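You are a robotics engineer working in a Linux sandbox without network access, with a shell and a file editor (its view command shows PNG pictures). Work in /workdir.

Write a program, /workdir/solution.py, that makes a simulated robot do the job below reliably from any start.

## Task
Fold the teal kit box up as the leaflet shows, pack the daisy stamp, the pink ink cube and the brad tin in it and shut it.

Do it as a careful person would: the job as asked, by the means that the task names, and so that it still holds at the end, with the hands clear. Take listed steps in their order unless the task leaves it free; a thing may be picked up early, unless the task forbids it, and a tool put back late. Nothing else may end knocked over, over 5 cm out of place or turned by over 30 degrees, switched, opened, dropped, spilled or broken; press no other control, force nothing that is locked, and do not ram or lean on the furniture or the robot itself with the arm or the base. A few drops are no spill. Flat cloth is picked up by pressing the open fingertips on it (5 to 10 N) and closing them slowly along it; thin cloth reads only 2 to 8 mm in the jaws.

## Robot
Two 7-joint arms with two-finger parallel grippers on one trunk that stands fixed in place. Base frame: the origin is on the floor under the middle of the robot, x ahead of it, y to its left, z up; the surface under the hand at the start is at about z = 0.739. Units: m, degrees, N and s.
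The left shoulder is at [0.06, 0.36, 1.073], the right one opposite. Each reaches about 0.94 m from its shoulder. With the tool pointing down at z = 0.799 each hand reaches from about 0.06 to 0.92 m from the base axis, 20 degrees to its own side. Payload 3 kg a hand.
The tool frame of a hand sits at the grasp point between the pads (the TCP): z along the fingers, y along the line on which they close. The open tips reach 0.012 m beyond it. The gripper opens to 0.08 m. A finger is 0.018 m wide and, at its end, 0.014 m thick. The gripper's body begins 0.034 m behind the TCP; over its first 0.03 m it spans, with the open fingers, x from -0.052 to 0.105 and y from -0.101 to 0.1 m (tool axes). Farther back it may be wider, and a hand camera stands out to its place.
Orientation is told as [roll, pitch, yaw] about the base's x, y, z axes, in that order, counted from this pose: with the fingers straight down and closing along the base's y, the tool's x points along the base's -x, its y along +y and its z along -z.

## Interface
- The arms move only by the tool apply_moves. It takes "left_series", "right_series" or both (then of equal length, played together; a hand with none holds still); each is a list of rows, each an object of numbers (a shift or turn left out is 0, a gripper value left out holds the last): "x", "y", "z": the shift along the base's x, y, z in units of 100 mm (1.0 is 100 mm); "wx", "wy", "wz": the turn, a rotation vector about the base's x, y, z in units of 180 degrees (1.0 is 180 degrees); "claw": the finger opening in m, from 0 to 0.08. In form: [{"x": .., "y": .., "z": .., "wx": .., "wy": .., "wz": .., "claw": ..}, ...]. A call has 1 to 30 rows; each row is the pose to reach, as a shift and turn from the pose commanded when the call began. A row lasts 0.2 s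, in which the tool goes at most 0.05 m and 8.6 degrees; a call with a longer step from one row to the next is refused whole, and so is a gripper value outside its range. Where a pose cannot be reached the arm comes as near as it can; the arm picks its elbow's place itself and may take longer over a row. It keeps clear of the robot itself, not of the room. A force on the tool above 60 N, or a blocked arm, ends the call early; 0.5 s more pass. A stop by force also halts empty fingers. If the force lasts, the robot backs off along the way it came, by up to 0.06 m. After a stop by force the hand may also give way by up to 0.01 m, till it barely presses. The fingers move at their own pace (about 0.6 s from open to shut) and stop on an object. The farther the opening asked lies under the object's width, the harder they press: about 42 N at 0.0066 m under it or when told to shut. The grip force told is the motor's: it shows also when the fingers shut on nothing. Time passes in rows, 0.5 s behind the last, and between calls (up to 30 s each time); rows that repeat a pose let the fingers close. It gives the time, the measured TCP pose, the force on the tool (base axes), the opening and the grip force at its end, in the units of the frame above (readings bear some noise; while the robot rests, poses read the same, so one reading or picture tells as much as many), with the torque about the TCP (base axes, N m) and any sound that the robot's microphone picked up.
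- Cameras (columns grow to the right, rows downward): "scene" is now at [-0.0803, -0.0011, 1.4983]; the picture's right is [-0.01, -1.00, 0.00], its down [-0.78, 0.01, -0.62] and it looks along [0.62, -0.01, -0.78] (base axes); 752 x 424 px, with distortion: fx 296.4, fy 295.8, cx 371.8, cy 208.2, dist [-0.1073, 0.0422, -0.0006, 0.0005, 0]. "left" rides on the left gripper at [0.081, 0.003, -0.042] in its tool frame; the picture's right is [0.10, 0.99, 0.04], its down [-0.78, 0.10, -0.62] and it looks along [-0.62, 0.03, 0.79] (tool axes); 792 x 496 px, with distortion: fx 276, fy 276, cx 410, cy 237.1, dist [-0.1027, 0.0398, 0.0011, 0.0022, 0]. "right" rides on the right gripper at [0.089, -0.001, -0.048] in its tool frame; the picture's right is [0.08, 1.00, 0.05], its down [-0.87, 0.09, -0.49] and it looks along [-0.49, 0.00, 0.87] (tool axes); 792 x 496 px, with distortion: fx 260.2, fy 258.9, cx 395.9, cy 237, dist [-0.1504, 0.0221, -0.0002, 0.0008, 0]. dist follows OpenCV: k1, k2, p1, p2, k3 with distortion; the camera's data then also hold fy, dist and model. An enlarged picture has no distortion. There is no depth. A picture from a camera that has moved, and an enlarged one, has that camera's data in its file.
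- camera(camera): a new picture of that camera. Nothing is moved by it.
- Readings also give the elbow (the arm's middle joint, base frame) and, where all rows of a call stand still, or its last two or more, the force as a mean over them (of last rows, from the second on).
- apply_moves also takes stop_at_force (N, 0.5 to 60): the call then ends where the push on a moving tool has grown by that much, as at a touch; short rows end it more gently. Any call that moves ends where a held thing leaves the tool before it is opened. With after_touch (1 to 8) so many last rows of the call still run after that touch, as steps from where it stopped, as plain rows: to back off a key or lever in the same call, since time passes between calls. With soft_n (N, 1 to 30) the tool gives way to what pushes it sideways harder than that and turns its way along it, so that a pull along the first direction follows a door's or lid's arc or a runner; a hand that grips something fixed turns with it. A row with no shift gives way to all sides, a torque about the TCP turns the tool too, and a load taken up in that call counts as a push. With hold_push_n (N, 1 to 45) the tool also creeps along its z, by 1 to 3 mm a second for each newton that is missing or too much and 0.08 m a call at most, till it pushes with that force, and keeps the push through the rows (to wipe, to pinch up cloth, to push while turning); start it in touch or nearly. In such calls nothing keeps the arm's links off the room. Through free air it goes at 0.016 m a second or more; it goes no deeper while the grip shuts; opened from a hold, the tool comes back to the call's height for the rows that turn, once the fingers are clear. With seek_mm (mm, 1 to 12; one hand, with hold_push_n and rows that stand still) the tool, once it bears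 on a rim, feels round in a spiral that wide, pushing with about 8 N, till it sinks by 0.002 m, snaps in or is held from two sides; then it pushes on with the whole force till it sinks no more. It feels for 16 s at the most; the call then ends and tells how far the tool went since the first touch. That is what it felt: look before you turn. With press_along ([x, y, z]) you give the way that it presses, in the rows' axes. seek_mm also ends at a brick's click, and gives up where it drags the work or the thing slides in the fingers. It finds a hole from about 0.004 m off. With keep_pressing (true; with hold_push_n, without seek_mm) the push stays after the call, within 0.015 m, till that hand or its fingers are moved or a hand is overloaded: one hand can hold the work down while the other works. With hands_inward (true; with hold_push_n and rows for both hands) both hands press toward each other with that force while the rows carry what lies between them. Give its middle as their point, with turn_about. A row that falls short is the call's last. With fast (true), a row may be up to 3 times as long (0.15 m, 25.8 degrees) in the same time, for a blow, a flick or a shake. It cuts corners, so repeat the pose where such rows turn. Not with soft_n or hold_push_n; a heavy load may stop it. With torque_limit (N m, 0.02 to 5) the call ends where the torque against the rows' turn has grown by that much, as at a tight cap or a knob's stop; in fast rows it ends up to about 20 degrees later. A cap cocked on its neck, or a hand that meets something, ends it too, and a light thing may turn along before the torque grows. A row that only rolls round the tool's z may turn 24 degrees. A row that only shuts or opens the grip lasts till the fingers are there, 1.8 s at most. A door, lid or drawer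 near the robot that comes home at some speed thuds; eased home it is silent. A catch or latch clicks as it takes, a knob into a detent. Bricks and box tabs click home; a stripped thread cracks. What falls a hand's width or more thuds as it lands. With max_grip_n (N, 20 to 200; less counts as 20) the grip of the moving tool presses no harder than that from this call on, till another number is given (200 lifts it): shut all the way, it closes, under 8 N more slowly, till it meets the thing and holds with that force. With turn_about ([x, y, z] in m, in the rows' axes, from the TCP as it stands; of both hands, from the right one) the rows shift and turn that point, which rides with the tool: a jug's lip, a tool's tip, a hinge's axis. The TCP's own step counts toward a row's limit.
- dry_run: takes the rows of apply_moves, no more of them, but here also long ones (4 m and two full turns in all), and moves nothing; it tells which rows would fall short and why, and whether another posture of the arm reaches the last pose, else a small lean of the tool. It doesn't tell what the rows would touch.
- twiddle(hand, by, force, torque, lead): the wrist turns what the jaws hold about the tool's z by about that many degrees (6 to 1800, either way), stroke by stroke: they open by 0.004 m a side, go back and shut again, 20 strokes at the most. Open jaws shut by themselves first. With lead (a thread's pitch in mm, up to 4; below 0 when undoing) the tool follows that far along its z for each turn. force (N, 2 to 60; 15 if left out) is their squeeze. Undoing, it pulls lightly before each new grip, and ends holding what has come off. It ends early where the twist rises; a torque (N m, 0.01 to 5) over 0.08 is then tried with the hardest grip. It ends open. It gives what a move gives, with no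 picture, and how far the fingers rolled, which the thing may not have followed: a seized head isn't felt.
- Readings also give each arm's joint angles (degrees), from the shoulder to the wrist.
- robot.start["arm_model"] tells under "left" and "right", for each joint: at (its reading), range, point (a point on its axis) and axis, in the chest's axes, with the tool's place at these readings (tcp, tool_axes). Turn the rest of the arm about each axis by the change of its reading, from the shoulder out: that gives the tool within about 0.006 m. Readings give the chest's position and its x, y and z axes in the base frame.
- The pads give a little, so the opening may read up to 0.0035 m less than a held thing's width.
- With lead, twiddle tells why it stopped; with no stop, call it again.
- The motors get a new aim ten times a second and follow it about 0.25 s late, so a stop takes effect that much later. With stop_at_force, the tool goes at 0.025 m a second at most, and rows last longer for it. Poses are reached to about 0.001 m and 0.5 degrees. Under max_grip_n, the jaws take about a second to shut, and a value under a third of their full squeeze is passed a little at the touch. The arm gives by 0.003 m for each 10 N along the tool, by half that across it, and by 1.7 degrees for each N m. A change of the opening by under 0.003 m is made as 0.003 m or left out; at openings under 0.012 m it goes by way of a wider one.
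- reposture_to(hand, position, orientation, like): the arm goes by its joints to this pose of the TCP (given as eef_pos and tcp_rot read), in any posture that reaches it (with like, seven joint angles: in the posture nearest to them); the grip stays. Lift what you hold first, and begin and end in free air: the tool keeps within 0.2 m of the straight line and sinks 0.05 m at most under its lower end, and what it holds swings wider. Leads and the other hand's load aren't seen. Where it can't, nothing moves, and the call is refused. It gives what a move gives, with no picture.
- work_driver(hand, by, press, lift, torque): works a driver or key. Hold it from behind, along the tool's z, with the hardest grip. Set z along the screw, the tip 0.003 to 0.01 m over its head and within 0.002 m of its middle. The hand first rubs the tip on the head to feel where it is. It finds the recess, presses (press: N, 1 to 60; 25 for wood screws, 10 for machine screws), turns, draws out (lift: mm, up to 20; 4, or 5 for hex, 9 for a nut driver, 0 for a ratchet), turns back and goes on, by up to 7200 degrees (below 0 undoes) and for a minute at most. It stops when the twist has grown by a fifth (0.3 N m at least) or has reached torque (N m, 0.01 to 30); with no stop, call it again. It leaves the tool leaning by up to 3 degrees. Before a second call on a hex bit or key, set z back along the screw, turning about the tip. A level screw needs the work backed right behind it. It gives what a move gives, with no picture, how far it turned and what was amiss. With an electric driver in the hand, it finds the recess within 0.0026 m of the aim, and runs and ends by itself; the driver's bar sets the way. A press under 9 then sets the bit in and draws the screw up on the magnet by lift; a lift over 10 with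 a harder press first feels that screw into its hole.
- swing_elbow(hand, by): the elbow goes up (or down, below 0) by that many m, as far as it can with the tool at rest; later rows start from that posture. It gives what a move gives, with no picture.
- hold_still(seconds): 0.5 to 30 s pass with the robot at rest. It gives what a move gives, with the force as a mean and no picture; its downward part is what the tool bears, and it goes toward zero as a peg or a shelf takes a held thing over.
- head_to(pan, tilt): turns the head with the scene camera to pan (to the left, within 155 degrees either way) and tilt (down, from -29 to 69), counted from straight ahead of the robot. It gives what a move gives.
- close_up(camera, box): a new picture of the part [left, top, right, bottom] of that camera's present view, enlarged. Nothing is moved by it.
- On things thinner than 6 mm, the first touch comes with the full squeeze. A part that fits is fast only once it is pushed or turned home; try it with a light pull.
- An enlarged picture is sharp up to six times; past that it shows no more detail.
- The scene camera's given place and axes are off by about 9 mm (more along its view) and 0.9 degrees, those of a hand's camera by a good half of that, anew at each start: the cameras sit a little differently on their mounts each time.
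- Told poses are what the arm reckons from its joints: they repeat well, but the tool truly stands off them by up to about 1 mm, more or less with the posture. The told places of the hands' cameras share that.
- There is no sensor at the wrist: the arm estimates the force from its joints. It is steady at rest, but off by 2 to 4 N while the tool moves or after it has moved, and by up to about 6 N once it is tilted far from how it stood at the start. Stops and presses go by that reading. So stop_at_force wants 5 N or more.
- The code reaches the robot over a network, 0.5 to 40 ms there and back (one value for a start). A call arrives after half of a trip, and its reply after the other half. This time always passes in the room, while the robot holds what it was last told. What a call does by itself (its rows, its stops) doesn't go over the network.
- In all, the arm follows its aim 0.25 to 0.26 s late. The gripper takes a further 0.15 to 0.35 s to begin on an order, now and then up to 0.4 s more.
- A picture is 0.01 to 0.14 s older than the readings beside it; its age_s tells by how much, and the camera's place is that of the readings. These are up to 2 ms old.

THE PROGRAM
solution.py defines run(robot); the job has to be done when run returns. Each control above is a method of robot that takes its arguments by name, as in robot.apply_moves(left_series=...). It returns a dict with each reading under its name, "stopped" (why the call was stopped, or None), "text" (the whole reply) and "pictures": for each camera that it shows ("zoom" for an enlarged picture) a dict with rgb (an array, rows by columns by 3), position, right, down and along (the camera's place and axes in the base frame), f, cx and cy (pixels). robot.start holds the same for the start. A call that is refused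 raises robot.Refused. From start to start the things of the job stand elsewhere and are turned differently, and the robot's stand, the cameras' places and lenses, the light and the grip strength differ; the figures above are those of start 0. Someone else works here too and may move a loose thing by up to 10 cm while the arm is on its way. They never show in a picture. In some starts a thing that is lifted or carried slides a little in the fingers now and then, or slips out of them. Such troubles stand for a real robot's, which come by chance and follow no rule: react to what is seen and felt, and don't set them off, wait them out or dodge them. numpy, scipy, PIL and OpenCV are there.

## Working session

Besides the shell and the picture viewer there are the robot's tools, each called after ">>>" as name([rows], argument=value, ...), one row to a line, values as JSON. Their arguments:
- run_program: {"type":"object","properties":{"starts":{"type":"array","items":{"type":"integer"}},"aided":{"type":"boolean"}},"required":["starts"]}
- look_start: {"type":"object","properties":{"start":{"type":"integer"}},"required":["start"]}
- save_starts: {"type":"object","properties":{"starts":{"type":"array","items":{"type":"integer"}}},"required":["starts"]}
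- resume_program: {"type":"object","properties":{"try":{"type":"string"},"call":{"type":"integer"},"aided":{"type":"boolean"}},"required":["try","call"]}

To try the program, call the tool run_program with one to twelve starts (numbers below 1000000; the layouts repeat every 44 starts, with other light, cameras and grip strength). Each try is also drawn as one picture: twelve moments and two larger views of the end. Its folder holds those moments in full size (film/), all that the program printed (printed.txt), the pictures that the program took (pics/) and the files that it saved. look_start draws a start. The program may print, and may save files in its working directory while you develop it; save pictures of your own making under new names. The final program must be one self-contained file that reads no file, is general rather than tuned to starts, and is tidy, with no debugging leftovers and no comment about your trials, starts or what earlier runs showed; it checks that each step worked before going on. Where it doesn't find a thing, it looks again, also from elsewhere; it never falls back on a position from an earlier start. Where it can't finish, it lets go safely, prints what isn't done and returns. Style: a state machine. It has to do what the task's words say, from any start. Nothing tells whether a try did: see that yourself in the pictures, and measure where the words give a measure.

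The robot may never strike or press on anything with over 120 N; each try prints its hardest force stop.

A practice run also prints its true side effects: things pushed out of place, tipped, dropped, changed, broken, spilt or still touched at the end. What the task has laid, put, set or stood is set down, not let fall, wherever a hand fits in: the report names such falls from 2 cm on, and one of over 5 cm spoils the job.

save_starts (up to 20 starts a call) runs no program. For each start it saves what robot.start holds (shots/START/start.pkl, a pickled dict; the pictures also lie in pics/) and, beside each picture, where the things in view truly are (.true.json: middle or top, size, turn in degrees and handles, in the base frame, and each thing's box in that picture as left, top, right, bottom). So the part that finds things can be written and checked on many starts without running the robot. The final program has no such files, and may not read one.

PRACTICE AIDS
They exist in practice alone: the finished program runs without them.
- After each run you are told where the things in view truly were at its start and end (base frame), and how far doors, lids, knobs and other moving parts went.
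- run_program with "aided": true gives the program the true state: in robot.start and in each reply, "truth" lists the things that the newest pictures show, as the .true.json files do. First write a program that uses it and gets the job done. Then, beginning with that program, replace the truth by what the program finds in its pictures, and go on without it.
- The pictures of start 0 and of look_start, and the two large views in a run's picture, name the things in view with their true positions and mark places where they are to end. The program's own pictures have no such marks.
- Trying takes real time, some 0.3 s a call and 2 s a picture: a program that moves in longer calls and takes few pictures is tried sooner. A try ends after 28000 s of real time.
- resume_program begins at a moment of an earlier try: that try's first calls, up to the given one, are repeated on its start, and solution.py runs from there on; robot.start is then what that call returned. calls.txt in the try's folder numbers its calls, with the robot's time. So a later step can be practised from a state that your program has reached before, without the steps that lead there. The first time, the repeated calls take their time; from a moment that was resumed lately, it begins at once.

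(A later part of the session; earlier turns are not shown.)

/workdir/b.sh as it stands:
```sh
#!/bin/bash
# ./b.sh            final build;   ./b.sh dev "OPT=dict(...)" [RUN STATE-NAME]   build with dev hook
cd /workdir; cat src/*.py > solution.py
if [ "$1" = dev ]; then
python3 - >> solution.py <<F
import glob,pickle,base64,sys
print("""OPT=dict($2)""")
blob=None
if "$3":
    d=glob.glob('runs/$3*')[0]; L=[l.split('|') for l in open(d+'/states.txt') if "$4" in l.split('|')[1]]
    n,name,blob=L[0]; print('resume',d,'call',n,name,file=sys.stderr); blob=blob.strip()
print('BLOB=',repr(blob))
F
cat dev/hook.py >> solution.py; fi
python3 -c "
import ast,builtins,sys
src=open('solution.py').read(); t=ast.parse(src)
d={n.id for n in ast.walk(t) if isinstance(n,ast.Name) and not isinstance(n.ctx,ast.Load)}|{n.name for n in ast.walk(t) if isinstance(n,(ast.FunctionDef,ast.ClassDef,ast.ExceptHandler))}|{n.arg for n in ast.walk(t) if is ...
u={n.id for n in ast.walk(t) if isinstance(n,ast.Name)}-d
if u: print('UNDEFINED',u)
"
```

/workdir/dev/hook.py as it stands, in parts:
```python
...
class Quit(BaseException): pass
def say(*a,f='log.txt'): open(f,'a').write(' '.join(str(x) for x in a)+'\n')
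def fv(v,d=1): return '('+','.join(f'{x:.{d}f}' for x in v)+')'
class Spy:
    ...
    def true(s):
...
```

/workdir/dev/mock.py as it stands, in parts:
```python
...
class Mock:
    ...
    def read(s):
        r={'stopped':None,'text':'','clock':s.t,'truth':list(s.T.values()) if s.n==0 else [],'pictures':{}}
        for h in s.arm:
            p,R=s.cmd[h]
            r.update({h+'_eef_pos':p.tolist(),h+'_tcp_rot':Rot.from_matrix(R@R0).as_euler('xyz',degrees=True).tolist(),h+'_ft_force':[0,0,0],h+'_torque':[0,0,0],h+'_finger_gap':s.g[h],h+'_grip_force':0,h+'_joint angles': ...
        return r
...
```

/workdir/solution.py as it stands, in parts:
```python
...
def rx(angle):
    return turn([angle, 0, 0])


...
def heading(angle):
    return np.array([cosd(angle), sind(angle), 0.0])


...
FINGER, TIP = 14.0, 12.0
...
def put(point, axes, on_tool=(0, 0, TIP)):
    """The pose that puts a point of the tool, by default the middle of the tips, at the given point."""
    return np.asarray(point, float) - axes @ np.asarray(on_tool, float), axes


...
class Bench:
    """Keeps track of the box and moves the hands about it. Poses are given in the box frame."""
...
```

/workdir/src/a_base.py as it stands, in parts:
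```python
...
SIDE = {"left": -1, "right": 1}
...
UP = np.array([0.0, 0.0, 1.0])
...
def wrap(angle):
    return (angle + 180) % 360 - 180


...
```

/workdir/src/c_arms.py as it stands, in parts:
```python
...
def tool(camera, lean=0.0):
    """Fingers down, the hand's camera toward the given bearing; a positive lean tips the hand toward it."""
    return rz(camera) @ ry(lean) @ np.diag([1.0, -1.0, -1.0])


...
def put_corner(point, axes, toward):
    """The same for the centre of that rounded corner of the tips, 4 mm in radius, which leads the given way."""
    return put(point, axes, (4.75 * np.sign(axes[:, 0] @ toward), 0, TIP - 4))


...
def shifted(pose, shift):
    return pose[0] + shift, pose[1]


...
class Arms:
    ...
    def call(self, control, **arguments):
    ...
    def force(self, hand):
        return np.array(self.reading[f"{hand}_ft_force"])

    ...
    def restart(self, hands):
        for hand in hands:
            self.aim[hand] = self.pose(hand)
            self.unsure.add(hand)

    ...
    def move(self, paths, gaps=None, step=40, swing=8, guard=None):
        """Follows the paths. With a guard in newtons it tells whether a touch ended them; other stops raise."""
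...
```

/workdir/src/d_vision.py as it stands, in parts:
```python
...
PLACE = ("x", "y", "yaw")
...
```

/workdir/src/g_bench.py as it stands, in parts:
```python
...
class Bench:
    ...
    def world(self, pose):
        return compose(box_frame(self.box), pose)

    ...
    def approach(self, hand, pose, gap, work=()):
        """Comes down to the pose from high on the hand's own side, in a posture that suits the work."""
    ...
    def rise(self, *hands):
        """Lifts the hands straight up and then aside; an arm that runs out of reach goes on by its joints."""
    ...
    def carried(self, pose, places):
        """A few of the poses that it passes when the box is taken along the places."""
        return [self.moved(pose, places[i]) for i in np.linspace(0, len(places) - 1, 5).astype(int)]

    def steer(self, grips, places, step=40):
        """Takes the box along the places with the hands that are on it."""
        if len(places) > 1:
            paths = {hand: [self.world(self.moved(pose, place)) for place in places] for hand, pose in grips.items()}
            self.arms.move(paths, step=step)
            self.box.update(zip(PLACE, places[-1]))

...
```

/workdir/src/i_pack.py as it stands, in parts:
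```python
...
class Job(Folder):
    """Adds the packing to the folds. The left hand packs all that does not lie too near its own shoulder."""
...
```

>>> run_program(starts=[181259], aided=true)

```text
start 181259: the program ran to its end; ended at 362 s after 232 calls; force stops 6, the hardest at 71 N; side effects: none; picture: runs/067_start181259/film.png
truly, at the start (base frame, m): teal kit box middle [0.552, -0.218, 0.747], turned 148.0 degrees; daisy stamp middle [0.462, 0.007, 0.761], turned -42.0 degrees; teal kit box inside top [0.551, -0.219, 0.748], turned 148.0 degrees; pink ink cube middle [0.421, 0.066, 0.761], turned -37.0 degrees; brad tin middle [0.359, 0.089, 0.761], turned -108.0 degrees; teal kit box lid middle [0.454, -0.378, 0.747], turned to 0.0 degrees (shut 90.0, open 0.0); kit goods board middle [0.424, 0.047, 0.748], turned -127.0 degrees; teal kit box back wall middle [0.502, -0.3, 0.747], turned to -0.0 degrees (shut 90.0, open 0.0); teal kit box right lid wing middle [0.367, -0.327, 0.747], turned to 0.0 degrees (shut 90.0, open 0.0); teal kit box lid flap middle [0.409, -0.451, 0.747], turned to 0.0 degrees (shut 90.0, open 0.0); teal kit box right back ear middle [0.408, -0.241, 0.747], turned to 0.0 degrees (shut 90.0, open 0.0); teal kit box left lid wing middle [0.538, -0.433, 0.747], turned to 0.0 degrees (shut 90.0, open 0.0); teal kit box left back ear middle [0.597, -0.358, 0.747], turned to 0.0 degrees (shut 90.0, open 0.0); teal kit box right front ear middle [0.509, -0.077, 0.747], turned to -0.0 degrees (shut 90.0, open 0.0); teal kit box right side middle [0.458, -0.16, 0.747], turned to 0.0 degrees (shut 90.0, open 0.0); teal kit box inner wall middle [0.632, -0.089, 0.747], turned to -0.0 degrees (shut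 90.0, open 0.0)
truly, at the end (base frame, m): teal kit box middle [0.446, -0.231, 0.747], turned -89.0 degrees; daisy stamp middle [0.462, 0.007, 0.761], turned -42.0 degrees; teal kit box inside top [0.448, -0.231, 0.749], turned -89.0 degrees; pink ink cube middle [0.421, 0.066, 0.761], turned -37.0 degrees; brad tin middle [0.359, 0.089, 0.761], turned -108.0 degrees; teal kit box right side middle [0.448, -0.343, 0.747], turned to -0.0 degrees (shut 90.0, open 0.0); teal kit box right back ear middle [0.544, -0.341, 0.747], turned to 0.2 degrees (shut 90.0, open 0.0); teal kit box right front ear middle [0.35, -0.344, 0.747], turned to 0.4 degrees (shut 90.0, open 0.0); teal kit box right lid wing middle [0.638, -0.329, 0.747], turned to 0.1 degrees (shut 90.0, open 0.0); teal kit box back wall middle [0.542, -0.23, 0.747], turned to -0.0 degrees (shut 90.0, open 0.0); teal kit box front wall middle [0.35, -0.233, 0.747], turned to 0.1 degrees (shut 90.0, open 0.0); teal kit box wall top middle [0.322, -0.233, 0.747], turned to 0.1 degrees (shut 90.0, open 0.0); teal kit box lid middle [0.633, -0.228, 0.747], turned to 0.0 degrees (shut 90.0, open 0.0); teal kit box inner wall middle [0.294, -0.234, 0.747], turned to -0.0 degrees (shut 90.0, open 0.0); teal kit box lid flap middle [0.72, -0.227, 0.747], turned to 0.0 degrees (shut 90.0, open 0.0); teal kit box left side middle [0.444, -0.12, 0.747], turned to -0.0 degrees (shut 90.0, open 0.0)
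truly, parts that move: teal kit box lid turns from 90 (shut) to 0 (open) degrees: 0 at the start, 0 to 0.1 on the way, 0 at the end; teal kit box back wall turns from 90 (shut) to 0 (open) degrees: -0 at the start, -0 to -0 on the way, -0 at the end; teal kit box right lid wing turns from 90 (shut) to 0 (open) degrees: 0 at the start, 0 to 0.1 on the way, 0.1 at the end; teal kit box lid flap turns from 90 (shut) to 0 (open) degrees: 0 at the start, 0 to 0 on the way, 0 at the end; teal kit box right back ear turns from 90 (shut) to 0 (open) degrees: 0 at the start, 0 to 0.2 on the way, 0.2 at the end; teal kit box left lid wing turns from 90 (shut) to 0 (open) degrees: 0 at the start, 0 to 0.1 on the way, 0.1 at the end; teal kit box left back ear turns from 90 (shut) to 0 (open) degrees: 0 at the start, 0 to 0.1 on the way, 0.1 at the end; teal kit box right front ear turns from 90 (shut) to 0 (open) degrees: -0 at the start, -0 to 0.4 on the way, 0.4 at the end
Setback in the state act: stopped in row 18 (right hand): the force on the tool passed its limit at 65 N (the readings are from after the stop); the commanded pose is now the measured one
Setback in the state act: stopped in row 15 (right hand): the force on the tool passed its limit at 60 N (the readings are from after the stop); the commanded pose is now the measured one
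Setback in the state act: stopped in row 15 (right hand): the force on the tool passed its limit at 60 N (the readings are from after the stop); the commanded pose is now the measured one
Setback in the state act: stopped in row 6 (right hand): the force on the tool passed its limit at 68 N (the readings are from after the stop); the commanded pose is now the measured one
Setback in the state act: stopped in row 5 (right hand): the force on the tool passed its limit at 68 N (the readings are from after the stop); the commanded pose is now the measured one
Setback in the state act: stopped in row 8 (right hand): the force on the tool passed its limit at 71 N (the readings are from after the stop); the commanded pose is now the measured one
Not done: raise the left side, raise the right side, turn the left ears in, turn the right ears in, lift the front edge, lock the front wall, raise the back wall, fold the left wing, fold the right wing, fold the flap, set the tray upright, pack the daisy stamp, pack the pink ink cube, pack the brad tin, shut the lid.
```

```bash
cd /workdir && cat runs/067*/log.txt | cut -c1-150; grep -E "slide_|survey" runs/067*/trace.txt | grep -v " repo " | grep -v " hold " | awk '{ if ($0 ~ /,[0-9]\.[0-9]\)F/ || $0 ~ /,1[0-9]\.[0-9]\)F/ || $0 ~ /box\(/) print }' | sed 's/  */ /g' | cut -c1-170
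```

```text
#0 0s == find the box
#47 survey (552,-218,-212) err(-0.1,0.3,-0.4)
#47 67s == raise the left side
#58 SETBACK stopped in row 18 (right hand): the force on the tool passed its limit at 65 N (the readings are from after the stop); the commanded pose 
#69 survey (522,-290,-203) err(-0.8,0.9,0.3) LS=-0/0
#69 108s == raise the left side
#89 survey (495,-281,-189) err(-0.3,-0.1,0.3)
#99 SETBACK stopped in row 15 (right hand): the force on the tool passed its limit at 60 N (the readings are from after the stop); the commanded pose 
#110 survey (476,-286,-182) err(0.3,0.9,-0.4) LS=-1/0
#110 177s == raise the left side
#120 SETBACK stopped in row 15 (right hand): the force on the tool passed its limit at 60 N (the readings are from after the stop); the commanded pose
#131 survey (480,-254,-163) err(0.1,0.5,-0.4) LS=-1/0
#131 212s == raise the left side
#151 survey (433,-298,-133) err(0.3,0.7,-0.2)
#170 survey (446,-236,-93) err(0.2,-0.3,0.3)
#179 SETBACK stopped in row 6 (right hand): the force on the tool passed its limit at 68 N (the readings are from after the stop); the commanded pose 
#190 survey (446,-235,-92) err(0.3,-0.4,0.4) LS=0/-0
#190 306s == raise the left side
#199 SETBACK stopped in row 5 (right hand): the force on the tool passed its limit at 68 N (the readings are from after the stop); the commanded pose 
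#210 survey (447,-234,-92) err(0.5,0.3,0.5) LS=-0/-0
#210 331s == raise the left side
#219 SETBACK stopped in row 8 (right hand): the force on the tool passed its limit at 71 N (the readings are from after the stop); the commanded pose 
#230 survey (446,-231,-89) err(0.0,-0.2,0.1) LS=0/-0
#232 END 362s RS=-0 LS=-0 RFE=0 LFE=0 RBE=0 LBE=0 FW=0 WT=0 IW=-0 BW=-0 LID=0 RW=0 LW=0 FL=0
54 slide_:1101 L(4.5,-96.4,20.0)F(0,1,2)g0 R(-5.0,95.8,19.4)F(-0,-1,2)g0 | 
55 slide_:1101 L(5.4,-96.1,15.8)F(4,-0,10)g0 R(-5.0,96.2,15.7)F(2,1,16)g0 | 
56 slide_:1102 L(-5.8,-26.8,15.9)F(1,-7,10)g0 R(-14.6,164.4,15.7)F(2,-11,15)g0 | box(-11,57,0) 
57 slide_:1102 L(42.5,15.0,15.7)F(-8,-4,9)g0 R(-27.4,193.0,15.7)F(14,5,20)g0 | box(-14,81,4) 
58 slide_:1102 L(82.0,38.5,16.3)F(-0,1,4)g0 R(-39.2,187.1,16.1)F(0,0,2)g0 | box(-13,78,9) stopped in row 18 (right hand): the force on the tool passed its limit at 65 N (
76 slide_:1101 L(-9.0,-95.8,20.0)F(-0,1,1)g0 R(9.1,95.6,19.5)F(-1,0,1)g0 | 
77 slide_:1101 L(-8.9,-96.0,15.8)F(4,-1,10)g0 R(8.9,95.9,15.7)F(0,2,17)g0 | 
78 slide_:1102 L(64.9,-81.4,15.9)F(-8,-1,9)g0 R(41.8,107.6,15.8)F(17,-1,24)g0 | box(28,10,0) 
79 slide_:1102 L(141.9,-41.4,16.0)F(-9,-5,12)g0 R(18.0,103.1,15.5)F(13,7,20)g0 | box(27,5,11) 
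80 slide_:1102 L(157.2,-23.4,15.8)F(-7,-6,9)g0 R(13.3,100.7,15.6)F(12,8,20)g0 | box(28,3,14) 
81 survey:1039 L(-44.9,-139.8,214.9)F(2,2,1)g0 R(43.4,140.1,214.9)F(-0,1,1)g0 | box(-62,29,-43) 
96 slide_:1101 L(-31.1,-90.3,19.5)F(2,1,2)g0 R(31.5,91.3,19.6)F(-0,1,1)g0 | 
97 slide_:1101 L(-31.2,-90.5,15.9)F(4,-2,12)g0 R(31.2,90.3,15.7)F(1,0,16)g0 | 
98 slide_:1102 L(43.4,-87.2,16.0)F(-9,1,10)g0 R(47.2,102.5,15.6)F(15,-6,21)g0 | box(19,7,3) 
99 slide_:1102 L(77.8,-78.0,16.2)F(-1,1,1)g0 R(33.8,108.5,16.4)F(-1,0,0)g6 | box(17,9,8) stopped in row 15 (right hand): the force on the tool passed its limit at 60 N (t
117 slide_:1101 L(-45.0,-84.2,19.7)F(-0,1,1)g0 R(45.6,84.2,19.5)F(0,0,1)g0 | 
118 slide_:1101 L(-45.0,-84.6,15.8)F(3,-2,12)g0 R(45.5,84.8,15.6)F(1,1,17)g0 | 
119 slide_:1102 L(15.7,-124.8,16.0)F(-8,2,10)g0 R(24.7,69.2,15.4)F(15,5,19)g0 | box(-1,-19,11) 
120 slide_:1102 L(46.1,-132.7,16.7)F(1,1,1)g0 R(8.5,56.1,16.8)F(1,0,1)g10 | box(-3,-31,19) stopped in row 15 (right hand): the force on the tool passed its limit at 60 N 
138 slide_:1101 L(-69.0,-67.3,19.9)F(2,1,2)g0 R(68.4,66.4,19.6)F(-1,0,2)g0 | 
139 slide_:1101 L(-69.0,-66.9,15.9)F(3,-4,13)g0 R(68.6,67.0,15.7)F(0,1,18)g0 | 
140 slide_:1102 L(4.8,-61.6,15.8)F(-7,2,10)g0 R(110.6,96.3,15.7)F(7,-11,21)g0 | box(42,16,6) 
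141 slide_:1102 L(83.3,-60.2,15.9)F(-9,-3,12)g0 R(88.0,129.6,15.6)F(13,-6,21)g0 | box(55,25,25) 
142 slide_:1102 L(107.6,-50.7,15.8)F(-7,-2,10)g0 R(78.1,136.7,15.6)F(14,-5,20)g0 | box(58,28,30) 
143 survey:1039 L(-123.7,-79.6,214.9)F(2,0,2)g0 R(122.3,79.6,214.7)F(0,-0,2)g0 | box(-32,21,-27) 
158 slide_:1101 L(-92.0,-27.3,19.6)F(1,-0,2)g0 R(91.9,26.8,18.9)F(1,-0,2)g0 | 
159 slide_:1101 L(-92.2,-27.3,15.8)F(0,-3,12)g0 R(92.1,27.3,15.7)F(3,-0,15)g0 | 
160 slide_:1102 L(-99.2,-96.0,16.0)F(-0,8,9)g0 R(35.0,41.1,16.0)F(12,-3,16)g0 | box(-30,-22,23) 
161 slide_:1102 L(-96.6,-128.5,15.9)F(-1,4,11)g0 R(-25.8,49.0,15.8)F(12,1,17)g0 | box(-55,-33,40) 
162 survey:1039 L(-144.9,-15.1,215.2)F(2,-2,1)g0 R(147.2,16.3,215.3)F(-1,-0,1)g0 | box(11,-1,-13) 
177 slide_:1101 L(-95.7,4.9,19.8)F(2,0,2)g0 R(95.7,-6.1,19.2)F(-1,-1,1)g0 | 
178 slide_:1101 L(-95.7,5.4,15.7)F(-1,-2,12)g0 R(95.7,-6.3,15.6)F(1,-3,16)g0 | 
179 slide_:1102 L(-98.2,3.1,16.4)F(2,-1,0)g0 R(94.3,-3.9,16.7)F(0,-0,1)g0 | box(-1,0,1) stopped in row 6 (right hand): the force on the tool passed its limit at 68 N (the
197 slide_:1101 L(-95.5,6.4,19.7)F(2,-2,3)g0 R(95.6,-6.7,19.5)F(-0,0,2)g0 | 
198 slide_:1101 L(-95.7,6.5,15.7)F(-1,-3,13)g0 R(96.1,-6.5,15.7)F(1,-3,18)g0 | 
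199 slide_:1102 L(-97.9,2.8,16.2)F(2,-2,2)g0 R(94.5,-5.2,16.6)F(-1,-1,1)g5 | box(-1,1,1) stopped in row 5 (right hand): the force on the tool passed its limit at 68 N (th
217 slide_:1101 L(-95.4,6.4,19.8)F(1,-1,2)g0 R(96.1,-6.7,19.3)F(1,-0,3)g0 | 
218 slide_:1101 L(-95.8,6.9,15.7)F(-2,-3,13)g0 R(95.3,-7.1,15.5)F(2,-1,19)g0 | 
219 slide_:1102 L(-100.5,-1.1,16.1)F(-1,-2,7)g0 R(92.8,-0.6,16.0)F(-1,0,1)g10 | box(-3,-1,3) stopped in row 8 (right hand): the force on the tool passed its limit at 71 N
```

```bash
cd /workdir
cat dev/x_probe.py | head -30; cat runs/067*/states.txt | cut -c1-40
cat > dev/x_slide.py <<'E'

def probe(self,hand):
    def sync():
        self.arms.call('camera',camera='scene'); B=spy.true(); self.box.update({k:B[k] for k in PLACE})
    def trial(tag,spots,cams,dyaw,pre=5,gap=0,push=None,step=3,lean=6):
        sync(); here=np.array([self.box[k] for k in PLACE]); goal=np.array([450,-250,dyaw])
        here[2]=goal[2]+wrap(here[2]-goal[2]); places=np.linspace(here,goal,9)
        grips={h:put_corner(np.append(spots[h],7-pre),tool(cams[h],lean),-UP) for h in SIDE}
        for h,p in grips.items(): self.approach(h,shifted(p,70*UP),gap,self.carried(p,places))
        for height,st in ((pre+4,25),(0,2)): self.arms.move({h:self.world(shifted(grips[h],height*UP)) for h in SIDE},step=st)
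        f0=[round(self.arms.force(h)[2]) for h in SIDE]; why=''
        play=self.arms.play
        if push: self.arms.play=lambda s,**o: play(s,hold_push_n=push,press_along=[0,0,-1],**o)
        try: self.steer(grips,places,step=step)
        except Setback as e: why=str(e)[:90]
        self.arms.play=play
        f1=[round(self.arms.force(h)[2]) for h in SIDE]
        if push: self.arms.restart(SIDE)
        self.rise(*SIDE); sync()
        say(tag,'turn',round(goal[2]-here[2]),f0,f1,'lag',fv(np.array([self.box['x']-goal[0],self.box['y']-goal[1],wrap(self.box['yaw']-goal[2])]),0),why)
    S={'left':(-100,0),'right':(100,0)}; C={'left':180,'right':0}
    E={'left':(-111,96),'right':(111,96)}
    for tag,k in VARIANTS(S,E,C):
        for d in (-115,-85): trial(tag,dyaw=d,**k)
    raise Quit()
Job.raise_side=probe
VARIANTS=lambda S,E,C:[('base',dict(spots=S,cams=C)),('pre2.5',dict(spots=S,cams=C,pre=2.5)),('push10',dict(spots=S,cams=C,pre=3,push=10)),
  ('ears',dict(spots=E,cams=C)),('ears2.5',dict(spots=E,cams=C,pre=2.5)),('gap60',dict(spots=S,cams=C,gap=60)),('ears2.5fast',dict(spots=E,cams=C,pre=2.5,step=10)),('base',dict(spots=S,cams=C))]
E
python3 - <<'E'
L=open('/workdir/runs/067_start181259/states.txt').readlines()
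print([l[:30] for l in L])
E
```

```text
def run(robot):
    job=Job(robot); A=job.arms; job.box.update(x=476,y=-60,z=730.7,yaw=-180); job.park('left','right')
    for cam in (71,161,251,341):
        g=(np.array([324,237,757.2]),tool(cam)); home=(np.array([529,-60,754.2+70]),tool(-180+180*(g[1][0,0]>0)))
        try:
            job.approach('left',job.local(shifted(g,70*UP)),80,[job.local(home)]); print(cam,'hover',A.reading['left_joint angles'])
            A.move({'left':shifted(g,22*UP)},step=15); print(cam,'22',A.reading['left_joint angles'])
            A.lower('left',g); print(cam,'down',A.reading['left_joint angles'])
            A.move({'left':[shifted(g,70*UP),home]},step=30); print(cam,'home',A.reading['left_joint angles'])
        except Setback as e:
            print(cam,e,A.reading['left_joint angles'],A.reading['left_eef_pos'],[l for l in A.reading['text'].split('\n') if 'short' in l])
        job.let_go(); job.park('left')
47|raise the left side|gASVzw4AAAAAAAB9l
69|raise the left side|gASVzw4AAAAAAAB9l
110|raise the left side|gASVzw4AAAAAAAB9
131|raise the left side|gASVzw4AAAAAAAB9
190|raise the left side|gASVzw4AAAAAAAB9
210|raise the left side|gASVzw4AAAAAAAB9
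['47|raise the left side|gASVzw4', '69|raise the left side|gASVzw4', '110|raise the left side|gASVzw', '131|raise the left side|gASVzw', '190|raise the left side|gASVzw', '210|raise the left side|gASVzw']
```

```bash
cd /workdir && ./b.sh dev "cheat=0" 067 "raise the left" && cat dev/x_slide.py >> solution.py && cat >> solution.py <<'E'
Bench.survey=lambda s,*a:None
E
```

```text
resume runs/067_start181259 call 47 raise the left side
```

>>> resume_program(try="067_start181259", call=190, aided=true)

```text
start 181259: the program ran to its end; ended at 508 s after 161 calls; force stops 12, the hardest at 78 N; side effects: none; picture: runs/068_start181259/film.png
truly, at the start (base frame, m): teal kit box middle [0.552, -0.218, 0.747], turned 148.0 degrees; daisy stamp middle [0.462, 0.007, 0.761], turned -42.0 degrees; teal kit box inside top [0.551, -0.219, 0.748], turned 148.0 degrees; pink ink cube middle [0.421, 0.066, 0.761], turned -37.0 degrees; brad tin middle [0.359, 0.089, 0.761], turned -108.0 degrees; teal kit box lid middle [0.454, -0.378, 0.747], turned to 0.0 degrees (shut 90.0, open 0.0); kit goods board middle [0.424, 0.047, 0.748], turned -127.0 degrees; teal kit box back wall middle [0.502, -0.3, 0.747], turned to -0.0 degrees (shut 90.0, open 0.0); teal kit box right lid wing middle [0.367, -0.327, 0.747], turned to 0.0 degrees (shut 90.0, open 0.0); teal kit box lid flap middle [0.409, -0.451, 0.747], turned to 0.0 degrees (shut 90.0, open 0.0); teal kit box right back ear middle [0.408, -0.241, 0.747], turned to 0.0 degrees (shut 90.0, open 0.0); teal kit box left lid wing middle [0.538, -0.433, 0.747], turned to 0.0 degrees (shut 90.0, open 0.0); teal kit box left back ear middle [0.597, -0.358, 0.747], turned to 0.0 degrees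 (shut 90.0, open 0.0); teal kit box right front ear middle [0.509, -0.077, 0.747], turned to -0.0 degrees (shut 90.0, open 0.0); teal kit box right side middle [0.458, -0.16, 0.747], turned to 0.0 degrees (shut 90.0, open 0.0); teal kit box inner wall middle [0.632, -0.089, 0.747], turned to -0.0 degrees (shut 90.0, open 0.0)
truly, at the end (base frame, m): teal kit box middle [0.449, -0.249, 0.747], turned -110.0 degrees; daisy stamp middle [0.462, 0.007, 0.761], turned -42.0 degrees; teal kit box inside top [0.451, -0.25, 0.749], turned -110.0 degrees; pink ink cube middle [0.421, 0.066, 0.761], turned -37.0 degrees; brad tin middle [0.359, 0.089, 0.761], turned -108.0 degrees; teal kit box right side middle [0.41, -0.353, 0.747], turned to -0.0 degrees (shut 90.0, open 0.0); teal kit box left side middle [0.488, -0.145, 0.747], turned to -0.0 degrees (shut 90.0, open 0.0); teal kit box right back ear middle [0.5, -0.387, 0.747], turned to 0.1 degrees (shut 90.0, open 0.0); teal kit box left front ear middle [0.397, -0.111, 0.747], turned to 0.1 degrees (shut 90.0, open 0.0); teal kit box right front ear middle [0.319, -0.319, 0.747], turned to 0.4 degrees (shut 90.0, open 0.0); teal kit box left back ear middle [0.578, -0.179, 0.747], turned to 0.0 degrees (shut 90.0, open 0.0); kit goods board middle [0.424, 0.047, 0.748], turned -127.0 degrees; teal kit box back wall middle [0.539, -0.283, 0.747], turned to -0.0 degrees (shut 90.0, open 0.0); teal kit box front wall middle [0.359, -0.216, 0.747], turned to 0.0 degrees (shut 90.0, open 0.0); teal kit box right lid wing middle [0.592, -0.41, 0.747], turned to 0.1 degrees (shut 90.0, open 0.0); teal kit box wall top middle [0.333, -0.206, 0.747], turned to 0.1 degrees (shut 90.0, open 0.0)
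truly, parts that move: teal kit box lid turns from 90 (shut) to 0 (open) degrees: 0 at the start, 0 to 0.1 on the way, -0 at the end; teal kit box back wall turns from 90 (shut) to 0 (open) degrees: -0 at the start, -0 to -0 on the way, -0 at the end; teal kit box right lid wing turns from 90 (shut) to 0 (open) degrees: 0 at the start, 0 to 0.1 on the way, 0.1 at the end; teal kit box lid flap turns from 90 (shut) to 0 (open) degrees: 0 at the start, 0 to 0 on the way, 0 at the end; teal kit box right back ear turns from 90 (shut) to 0 (open) degrees: 0 at the start, 0 to 0.2 on the way, 0.1 at the end; teal kit box left lid wing turns from 90 (shut) to 0 (open) degrees: 0 at the start, 0 to 0.1 on the way, 0.1 at the end; teal kit box left back ear turns from 90 (shut) to 0 (open) degrees: 0 at the start, 0 to 0.1 on the way, 0 at the end; teal kit box right front ear turns from 90 (shut) to 0 (open) degrees: -0 at the start, -0 to 0.4 on the way, 0.4 at the end
```

```bash
cd /workdir && cat runs/068*/log.txt | cut -c1-170
```

```text
#48 306s == find the box
#48 306s == raise the left side
base turn -23 [13, 17] [16, 19] lag (-4,3,8) 
base turn 22 [13, 17] [1, 7] lag (-2,3,-19) stopped in row 8 (right hand): the force on the tool passed its limit at 60 N (the reading
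pre2.5 turn -11 [8, 11] [8, 10] lag (-2,2,5) 
pre2.5 turn 25 [7, 12] [1, 1] lag (-3,2,-24) stopped in row 6 (right hand): the force on the tool passed its limit at 60 N (the reading
push10 turn -6 [6, 12] [8, 10] lag (-2,0,4) 
push10 turn 26 [7, 11] [1, 3] lag (-6,2,-25) stopped in row 8 (right hand): the force on the tool passed its limit at 78 N (the reading
ears turn -5 [10, 16] [11, 12] lag (-1,1,2) 
ears turn 28 [11, 15] [1, 2] lag (-1,1,-27) stopped in row 5 (right hand): the force on the tool passed its limit at 60 N (the reading
ears2.5 turn -3 [6, 10] [7, 8] lag (0,0,2) 
ears2.5 turn 28 [8, 10] [2, 5] lag (-1,0,-27) stopped in row 5 (right hand): the force on the tool passed its limit at 60 N (the reading
gap60 turn -3 [12, 18] [14, 21] lag (-1,0,2) 
gap60 turn 28 [12, 18] [2, 1] lag (-2,0,-23) stopped in row 13 (right hand): the force on the tool passed its limit at 60 N (the readin
ears2.5fast turn -7 [7, 10] [8, 7] lag (-1,0,3) 
ears2.5fast turn 27 [8, 10] [3, 2] lag (-2,1,-27) stopped in row 3 (right hand): the force on the tool passed its limit at 60 N (the reading
base turn -3 [12, 18] [14, 16] lag (-2,1,3) 
base turn 27 [12, 18] [1, 2] lag (-1,1,-25) stopped in row 7 (right hand): the force on the tool passed its limit at 75 N (the reading
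#208 END 508s RS=-0 LS=-0 RFE=0 LFE=0 RBE=0 LBE=0 FW=0 WT=0 IW=-0 BW=-0 LID=-0 RW=0 LW=0 FL=0
```

```bash
cd /workdir
python3 - <<'E'
s=open('/workdir/dev/x_slide.py').read()
s=s.replace("step=3,lean=6):","step=3,lean=6,fwd=0,fl=0):")
s=s.replace("grips={h:put_corner(np.append(spots[h],7-pre),tool(cams[h],lean),-UP) for h in SIDE}",
"""AX={h:rx(-(fwd if h=='right' else fl))@tool(cams[h],lean) for h in SIDE}
        grips={h:put(np.append(spots[h],7-pre),AX[h],(4.75*np.sign(-AX[h][2,0]),14*np.sign(round(-AX[h][2,1],3)),TIP-4)) for h in SIDE}""")
s=s[:s.index('VARIANTS=lambda')]+"""VARIANTS=lambda S,E,C:[('fwd8',dict(spots=S,cams=C,fwd=8,pre=3.5)),('fwd14',dict(spots=S,cams=C,fwd=14,pre=3.5)),('fwd20',dict(spots=S,cams=C,fwd=20,pre=3.5)),
 ('ears fwd20',dict(spots=E,cams=C,fwd=20,pre=3.5)),('ears cam90 12',dict(spots=E,cams={'left':180,'right':90},lean=12,pre=3.5)),('ears cam90 20',dict(spots=E,cams={'left':180,'right':90},lean=20,pre=3.5)),
 ('ears back14',dict(spots=E,cams=C,fwd=-14,pre=3.5)),('ears slow',dict(spots=E,cams=C,pre=3.5,step=1)),('ears fwd20 fast',dict(spots=E,cams=C,fwd=20,pre=3.5,step=10))]
"""
s=s.replace("for d in (-115,-85)","for d in (-85,-120)")
open('/workdir/dev/x_slide.py','w').write(s)
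E
./b.sh dev "cheat=0" 067 "raise the left" && cat dev/x_slide.py >> solution.py && cat >> solution.py <<'E'
Bench.survey=lambda s,*a:None
E
```

```text
resume runs/067_start181259 call 47 raise the left side
```

>>> resume_program(try="067_start181259", call=190, aided=true)

```text
start 181259: the program ran to its end; ended at 612 s after 192 calls; force stops 0; side effects: none; picture: runs/069_start181259/film.png
truly, at the start (base frame, m): teal kit box middle [0.552, -0.218, 0.747], turned 148.0 degrees; daisy stamp middle [0.462, 0.007, 0.761], turned -42.0 degrees; teal kit box inside top [0.551, -0.219, 0.748], turned 148.0 degrees; pink ink cube middle [0.421, 0.066, 0.761], turned -37.0 degrees; brad tin middle [0.359, 0.089, 0.761], turned -108.0 degrees; teal kit box lid middle [0.454, -0.378, 0.747], turned to 0.0 degrees (shut 90.0, open 0.0); kit goods board middle [0.424, 0.047, 0.748], turned -127.0 degrees; teal kit box back wall middle [0.502, -0.3, 0.747], turned to -0.0 degrees (shut 90.0, open 0.0); teal kit box right lid wing middle [0.367, -0.327, 0.747], turned to 0.0 degrees (shut 90.0, open 0.0); teal kit box lid flap middle [0.409, -0.451, 0.747], turned to 0.0 degrees (shut 90.0, open 0.0); teal kit box right back ear middle [0.408, -0.241, 0.747], turned to 0.0 degrees (shut 90.0, open 0.0); teal kit box left lid wing middle [0.538, -0.433, 0.747], turned to 0.0 degrees (shut 90.0, open 0.0); teal kit box left back ear middle [0.597, -0.358, 0.747], turned to 0.0 degrees (shut 90.0, open 0.0); teal kit box right front ear middle [0.509, -0.077, 0.747], turned to -0.0 degrees (shut 90.0, open 0.0); teal kit box right side middle [0.458, -0.16, 0.747], turned to 0.0 degrees (shut 90.0, open 0.0); teal kit box inner wall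 middle [0.632, -0.089, 0.747], turned to -0.0 degrees (shut 90.0, open 0.0)
truly, at the end (base frame, m): teal kit box middle [0.446, -0.252, 0.747], turned -110.0 degrees; daisy stamp middle [0.462, 0.007, 0.761], turned -42.0 degrees; teal kit box inside top [0.448, -0.253, 0.749], turned -110.0 degrees; pink ink cube middle [0.421, 0.066, 0.761], turned -37.0 degrees; brad tin middle [0.359, 0.089, 0.761], turned -108.0 degrees; teal kit box left back ear middle [0.574, -0.18, 0.747], turned to 0.0 degrees (shut 90.0, open 0.0); teal kit box right back ear middle [0.499, -0.389, 0.747], turned to 0.0 degrees (shut 90.0, open 0.0); teal kit box left lid wing middle [0.659, -0.222, 0.747], turned to 0.1 degrees (shut 90.0, open 0.0); teal kit box left side middle [0.484, -0.147, 0.747], turned to 0.0 degrees (shut 90.0, open 0.0); teal kit box right side middle [0.409, -0.357, 0.747], turned to -0.0 degrees (shut 90.0, open 0.0); teal kit box right lid wing middle [0.592, -0.411, 0.747], turned to 0.1 degrees (shut 90.0, open 0.0); teal kit box back wall middle [0.537, -0.285, 0.747], turned to 0.0 degrees (shut 90.0, open 0.0); teal kit box lid middle [0.623, -0.315, 0.747], turned to -0.0 degrees (shut 90.0, open 0.0); teal kit box right front ear middle [0.317, -0.324, 0.747], turned to 0.2 degrees (shut 90.0, open 0.0); teal kit box left front ear middle [0.392, -0.115, 0.747], turned to 0.1 degrees (shut 90.0, open 0.0); teal kit box lid flap middle [0.704, -0.344, 0.747], turned to 0.0 degrees (shut 90.0, open 0.0)
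truly, parts that move: teal kit box lid turns from 90 (shut) to 0 (open) degrees: 0 at the start, 0 to 0 on the way, -0 at the end; teal kit box back wall turns from 90 (shut) to 0 (open) degrees: -0 at the start, -0 to -0 on the way, 0 at the end; teal kit box right lid wing turns from 90 (shut) to 0 (open) degrees: 0 at the start, 0 to 0.1 on the way, 0.1 at the end; teal kit box lid flap turns from 90 (shut) to 0 (open) degrees: 0 at the start, 0 to 0 on the way, 0 at the end; teal kit box right back ear turns from 90 (shut) to 0 (open) degrees: 0 at the start, 0 to 0.1 on the way, 0 at the end; teal kit box left lid wing turns from 90 (shut) to 0 (open) degrees: 0 at the start, 0 to 0.1 on the way, 0.1 at the end; teal kit box left back ear turns from 90 (shut) to 0 (open) degrees: 0 at the start, 0 to 0.1 on the way, 0 at the end; teal kit box right front ear turns from 90 (shut) to 0 (open) degrees: -0 at the start, -0 to 0.2 on the way, 0.2 at the end
```

```bash
cd /workdir && cat runs/069*/log.txt | cut -c1-170
```

```text
#48 306s == find the box
#48 306s == raise the left side
fwd8 turn 7 [10, 8] [10, 9] lag (1,2,-2) 
fwd8 turn -33 [10, 8] [10, 8] lag (1,-1,12) 
fwd14 turn 23 [10, 9] [8, 10] lag (5,0,-9) 
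fwd14 turn -26 [10, 8] [10, 8] lag (3,-2,11) 
fwd20 turn 24 [8, 10] [7, 9] lag (6,-1,-10) 
fwd20 turn -25 [12, 10] [10, 8] lag (5,-2,10) 
ears fwd20 turn 25 [8, 9] [7, 8] lag (2,0,-4) 
ears fwd20 turn -31 [9, 8] [10, 7] lag (0,-2,6) 
ears cam90 12 turn 29 [9, 13] [7, 14] lag (2,-1,-6) 
ears cam90 12 turn -29 [10, 13] [11, 11] lag (2,-2,6) 
ears cam90 20 turn 29 [9, 14] [8, 18] lag (2,-1,-5) 
ears cam90 20 turn -30 [9, 16] [13, 13] lag (2,-3,6) 
ears back14 turn 29 [9, 7] [6, 7] lag (1,1,-4) 
ears back14 turn -31 [9, 7] [11, 7] lag (0,-1,6) 
ears slow turn 29 [8, 12] [7, 14] lag (3,0,-6) 
ears slow turn -29 [10, 12] [9, 10] lag (1,-1,5) 
ears fwd20 fast turn 30 [10, 10] [8, 8] lag (3,4,-8) 
ears fwd20 fast turn -27 [10, 9] [10, 8] lag (-4,-2,10) 
#239 END 612s RS=-0 LS=0 RFE=0 LFE=0 RBE=0 LBE=0 FW=-0 WT=0 IW=-0 BW=0 LID=-0 RW=0 LW=0 FL=0
```

```bash
cd /workdir
python3 - <<'E'
s=open('/workdir/dev/x_slide.py').read()
s=s.replace("places=np.linspace(here,goal,9)","places=np.linspace(here,goal,9)\n        if dyaw==-100: places=np.r_[places,[goal+np.append(30*(heading(a)-heading(90))[:2],0) for a in range(105,451,15)]]")
s=s[:s.index('VARIANTS=lambda')]+"""VARIANTS=lambda S,E,C:[(f'fwd{f}',dict(spots=E,cams=C,fwd=f,fl=f,pre=4.5,step=10)) for f in (4,8,14,-8)]+[
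 ('cam90 12',dict(spots=E,cams={'left':180,'right':90},lean=12,pre=3.5,step=10)),('lean15',dict(spots=E,cams=C,lean=15,pre=3.5,step=10)),('lean-5',dict(spots=E,cams=C,lean=-5,pre=3.5,step=10)),
 ('lean0fwd10',dict(spots=E,cams=C,lean=0,fwd=10,fl=10,pre=4.5,step=10)),('base',dict(spots=E,cams=C,pre=3.5,step=10))]
"""
s=s.replace("for d in (-85,-120)","for d in (-120,-85,-100)")
open('/workdir/dev/x_slide.py','w').write(s)
E
./b.sh dev "cheat=0" 067 "raise the left" && cat dev/x_slide.py >> solution.py && cat >> solution.py <<'E'
Bench.survey=lambda s,*a:None
E
```

```text
resume runs/067_start181259 call 47 raise the left side
```

>>> resume_program(try="067_start181259", call=190, aided=true)

```text
start 181259: the program ran to its end; ended at 680 s after 276 calls; force stops 7, the hardest at 86 N; side effects: none; picture: runs/070_start181259/film.png
truly, at the start (base frame, m): teal kit box middle [0.552, -0.218, 0.747], turned 148.0 degrees; daisy stamp middle [0.462, 0.007, 0.761], turned -42.0 degrees; teal kit box inside top [0.551, -0.219, 0.748], turned 148.0 degrees; pink ink cube middle [0.421, 0.066, 0.761], turned -37.0 degrees; brad tin middle [0.359, 0.089, 0.761], turned -108.0 degrees; teal kit box lid middle [0.454, -0.378, 0.747], turned to 0.0 degrees (shut 90.0, open 0.0); kit goods board middle [0.424, 0.047, 0.748], turned -127.0 degrees; teal kit box back wall middle [0.502, -0.3, 0.747], turned to -0.0 degrees (shut 90.0, open 0.0); teal kit box right lid wing middle [0.367, -0.327, 0.747], turned to 0.0 degrees (shut 90.0, open 0.0); teal kit box lid flap middle [0.409, -0.451, 0.747], turned to 0.0 degrees (shut 90.0, open 0.0); teal kit box right back ear middle [0.408, -0.241, 0.747], turned to 0.0 degrees (shut 90.0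, open 0.0); teal kit box left lid wing middle [0.538, -0.433, 0.747], turned to 0.0 degrees (shut 90.0, open 0.0); teal kit box left back ear middle [0.597, -0.358, 0.747], turned to 0.0 degrees (shut 90.0, open 0.0); teal kit box right front ear middle [0.509, -0.077, 0.747], turned to -0.0 degrees (shut 90.0, open 0.0); teal kit box right side middle [0.458, -0.16, 0.747], turned to 0.0 degrees (shut 90.0, open 0.0); teal kit box inner wall middle [0.632, -0.089, 0.747], turned to -0.0 degrees (shut 90.0, open 0.0)
truly, at the end (base frame, m): teal kit box middle [0.445, -0.249, 0.747], turned -111.0 degrees; daisy stamp middle [0.462, 0.007, 0.761], turned -42.0 degrees; teal kit box inside top [0.446, -0.25, 0.749], turned -111.0 degrees; pink ink cube middle [0.421, 0.066, 0.761], turned -37.0 degrees; brad tin middle [0.359, 0.089, 0.761], turned -108.0 degrees; teal kit box right back ear middle [0.493, -0.387, 0.747], turned to -0.0 degrees (shut 90.0, open 0.0); teal kit box left back ear middle [0.574, -0.181, 0.747], turned to 0.0 degrees (shut 90.0, open 0.0); teal kit box right lid wing middle [0.585, -0.412, 0.747], turned to 0.1 degrees (shut 90.0, open 0.0); teal kit box left side middle [0.485, -0.146, 0.747], turned to -0.0 degrees (shut 90.0, open 0.0); teal kit box right side middle [0.404, -0.353, 0.747], turned to -0.0 degrees (shut 90.0, open 0.0); teal kit box left lid wing middle [0.658, -0.225, 0.747], turned to 0.1 degrees (shut 90.0, open 0.0); teal kit box back wall middle [0.534, -0.284, 0.747], turned to -0.0 degrees (shut 90.0, open 0.0); teal kit box lid middle [0.619, -0.318, 0.747], turned to 0.0 degrees (shut 90.0, open 0.0); teal kit box left front ear middle [0.394, -0.11, 0.747], turned to 0.0 degrees (shut 90.0, open 0.0); teal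 kit box right front ear middle [0.313, -0.317, 0.747], turned to 0.2 degrees (shut 90.0, open 0.0); teal kit box lid flap middle [0.7, -0.349, 0.747], turned to 0.0 degrees (shut 90.0, open 0.0)
truly, parts that move: teal kit box lid turns from 90 (shut) to 0 (open) degrees: 0 at the start, 0 to 0 on the way, 0 at the end; teal kit box back wall turns from 90 (shut) to 0 (open) degrees: -0 at the start, -0 to -0 on the way, -0 at the end; teal kit box right lid wing turns from 90 (shut) to 0 (open) degrees: 0 at the start, 0 to 0.1 on the way, 0.1 at the end; teal kit box lid flap turns from 90 (shut) to 0 (open) degrees: 0 at the start, 0 to 0 on the way, 0 at the end; teal kit box right back ear turns from 90 (shut) to 0 (open) degrees: 0 at the start, -0.1 to 0.1 on the way, -0 at the end; teal kit box left lid wing turns from 90 (shut) to 0 (open) degrees: 0 at the start, 0 to 0.1 on the way, 0.1 at the end; teal kit box left back ear turns from 90 (shut) to 0 (open) degrees: 0 at the start, 0 to 0.1 on the way, 0 at the end; teal kit box right front ear turns from 90 (shut) to 0 (open) degrees: -0 at the start, -0 to 0.2 on the way, 0.2 at the end
```

```bash
cd /workdir && cat runs/070*/log.txt | cut -c1-140
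```

```text
#48 306s == find the box
#48 306s == raise the left side
fwd4 turn -28 [9, 12] [10, 8] lag (0,1,5) 
fwd4 turn 30 [9, 12] [7, 13] lag (2,4,-9) 
fwd4 turn -6 [10, 13] [6, 10] lag (3,-3,1) 
fwd8 turn -21 [7, 10] [10, 9] lag (1,-3,5) 
fwd8 turn 30 [9, 10] [7, 10] lag (4,4,-8) 
fwd8 turn -7 [11, 9] [7, 10] lag (3,-3,2) 
fwd14 turn -22 [8, 11] [8, 8] lag (1,-3,7) a pose was out of reach
fwd14 turn 28 [8, 10] [6, 10] lag (3,3,-8) 
fwd14 turn -7 [8, 10] [6, 8] lag (2,-4,2) 
fwd-8 turn -22 [8, 10] [9, 7] lag (-1,-3,6) 
fwd-8 turn 29 [9, 11] [7, 8] lag (3,3,-7) 
fwd-8 turn -8 [9, 11] [7, 9] lag (4,-2,2) 
cam90 12 turn -22 [10, 13] [9, 10] lag (-1,-4,9) 
cam90 12 turn 26 [9, 13] [8, 19] lag (-5,3,-14) 
cam90 12 turn -1 [8, 12] [4, 2] lag (3,-38,-2) stopped in row 24 (right hand): the force on the tool passed its limit at 63 N (the readin
lean15 turn -18 [9, 13] [12, 12] lag (0,-11,5) 
lean15 turn 30 [8, 13] [0, 3] lag (-1,-9,-28) stopped in row 6 (right hand): the force on the tool passed its limit at 71 N (the reading
lean15 turn 13 [9, 13] [4, 2] lag (-1,-8,-12) stopped in row 4 (right hand): the force on the tool passed its limit at 60 N (the reading
lean-5 turn -8 [8, 15] [9, 8] lag (0,-3,2) 
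lean-5 turn 33 [10, 13] [2, 1] lag (-1,-2,-32) stopped in row 4 (right hand): the force on the tool passed its limit at 60 N (the reading
lean-5 turn 17 [8, 13] [2, 6] lag (-1,-1,-15) stopped in row 4 (right hand): the force on the tool passed its limit at 86 N (the reading
lean0fwd10 turn -5 [9, 11] [9, 9] lag (0,0,1) 
lean0fwd10 turn 34 [8, 12] [7, 11] lag (-1,3,-8) 
lean0fwd10 turn -7 [8, 12] [7, 10] lag (2,-1,3) 
base turn -23 [6, 12] [10, 9] lag (-4,-1,6) 
base turn 29 [10, 13] [3, 12] lag (-5,0,-28) stopped in row 4 (right hand): the force on the tool passed its limit at 78 N (the reading
base turn 13 [10, 12] [3, 1] lag (-5,1,-11) stopped in row 5 (right hand): the force on the tool passed its limit at 79 N (the reading
#323 END 680s RS=-0 LS=-0 RFE=0 LFE=0 RBE=-0 LBE=0 FW=-0 WT=0 IW=0 BW=-0 LID=0 RW=0 LW=0 FL=0
```

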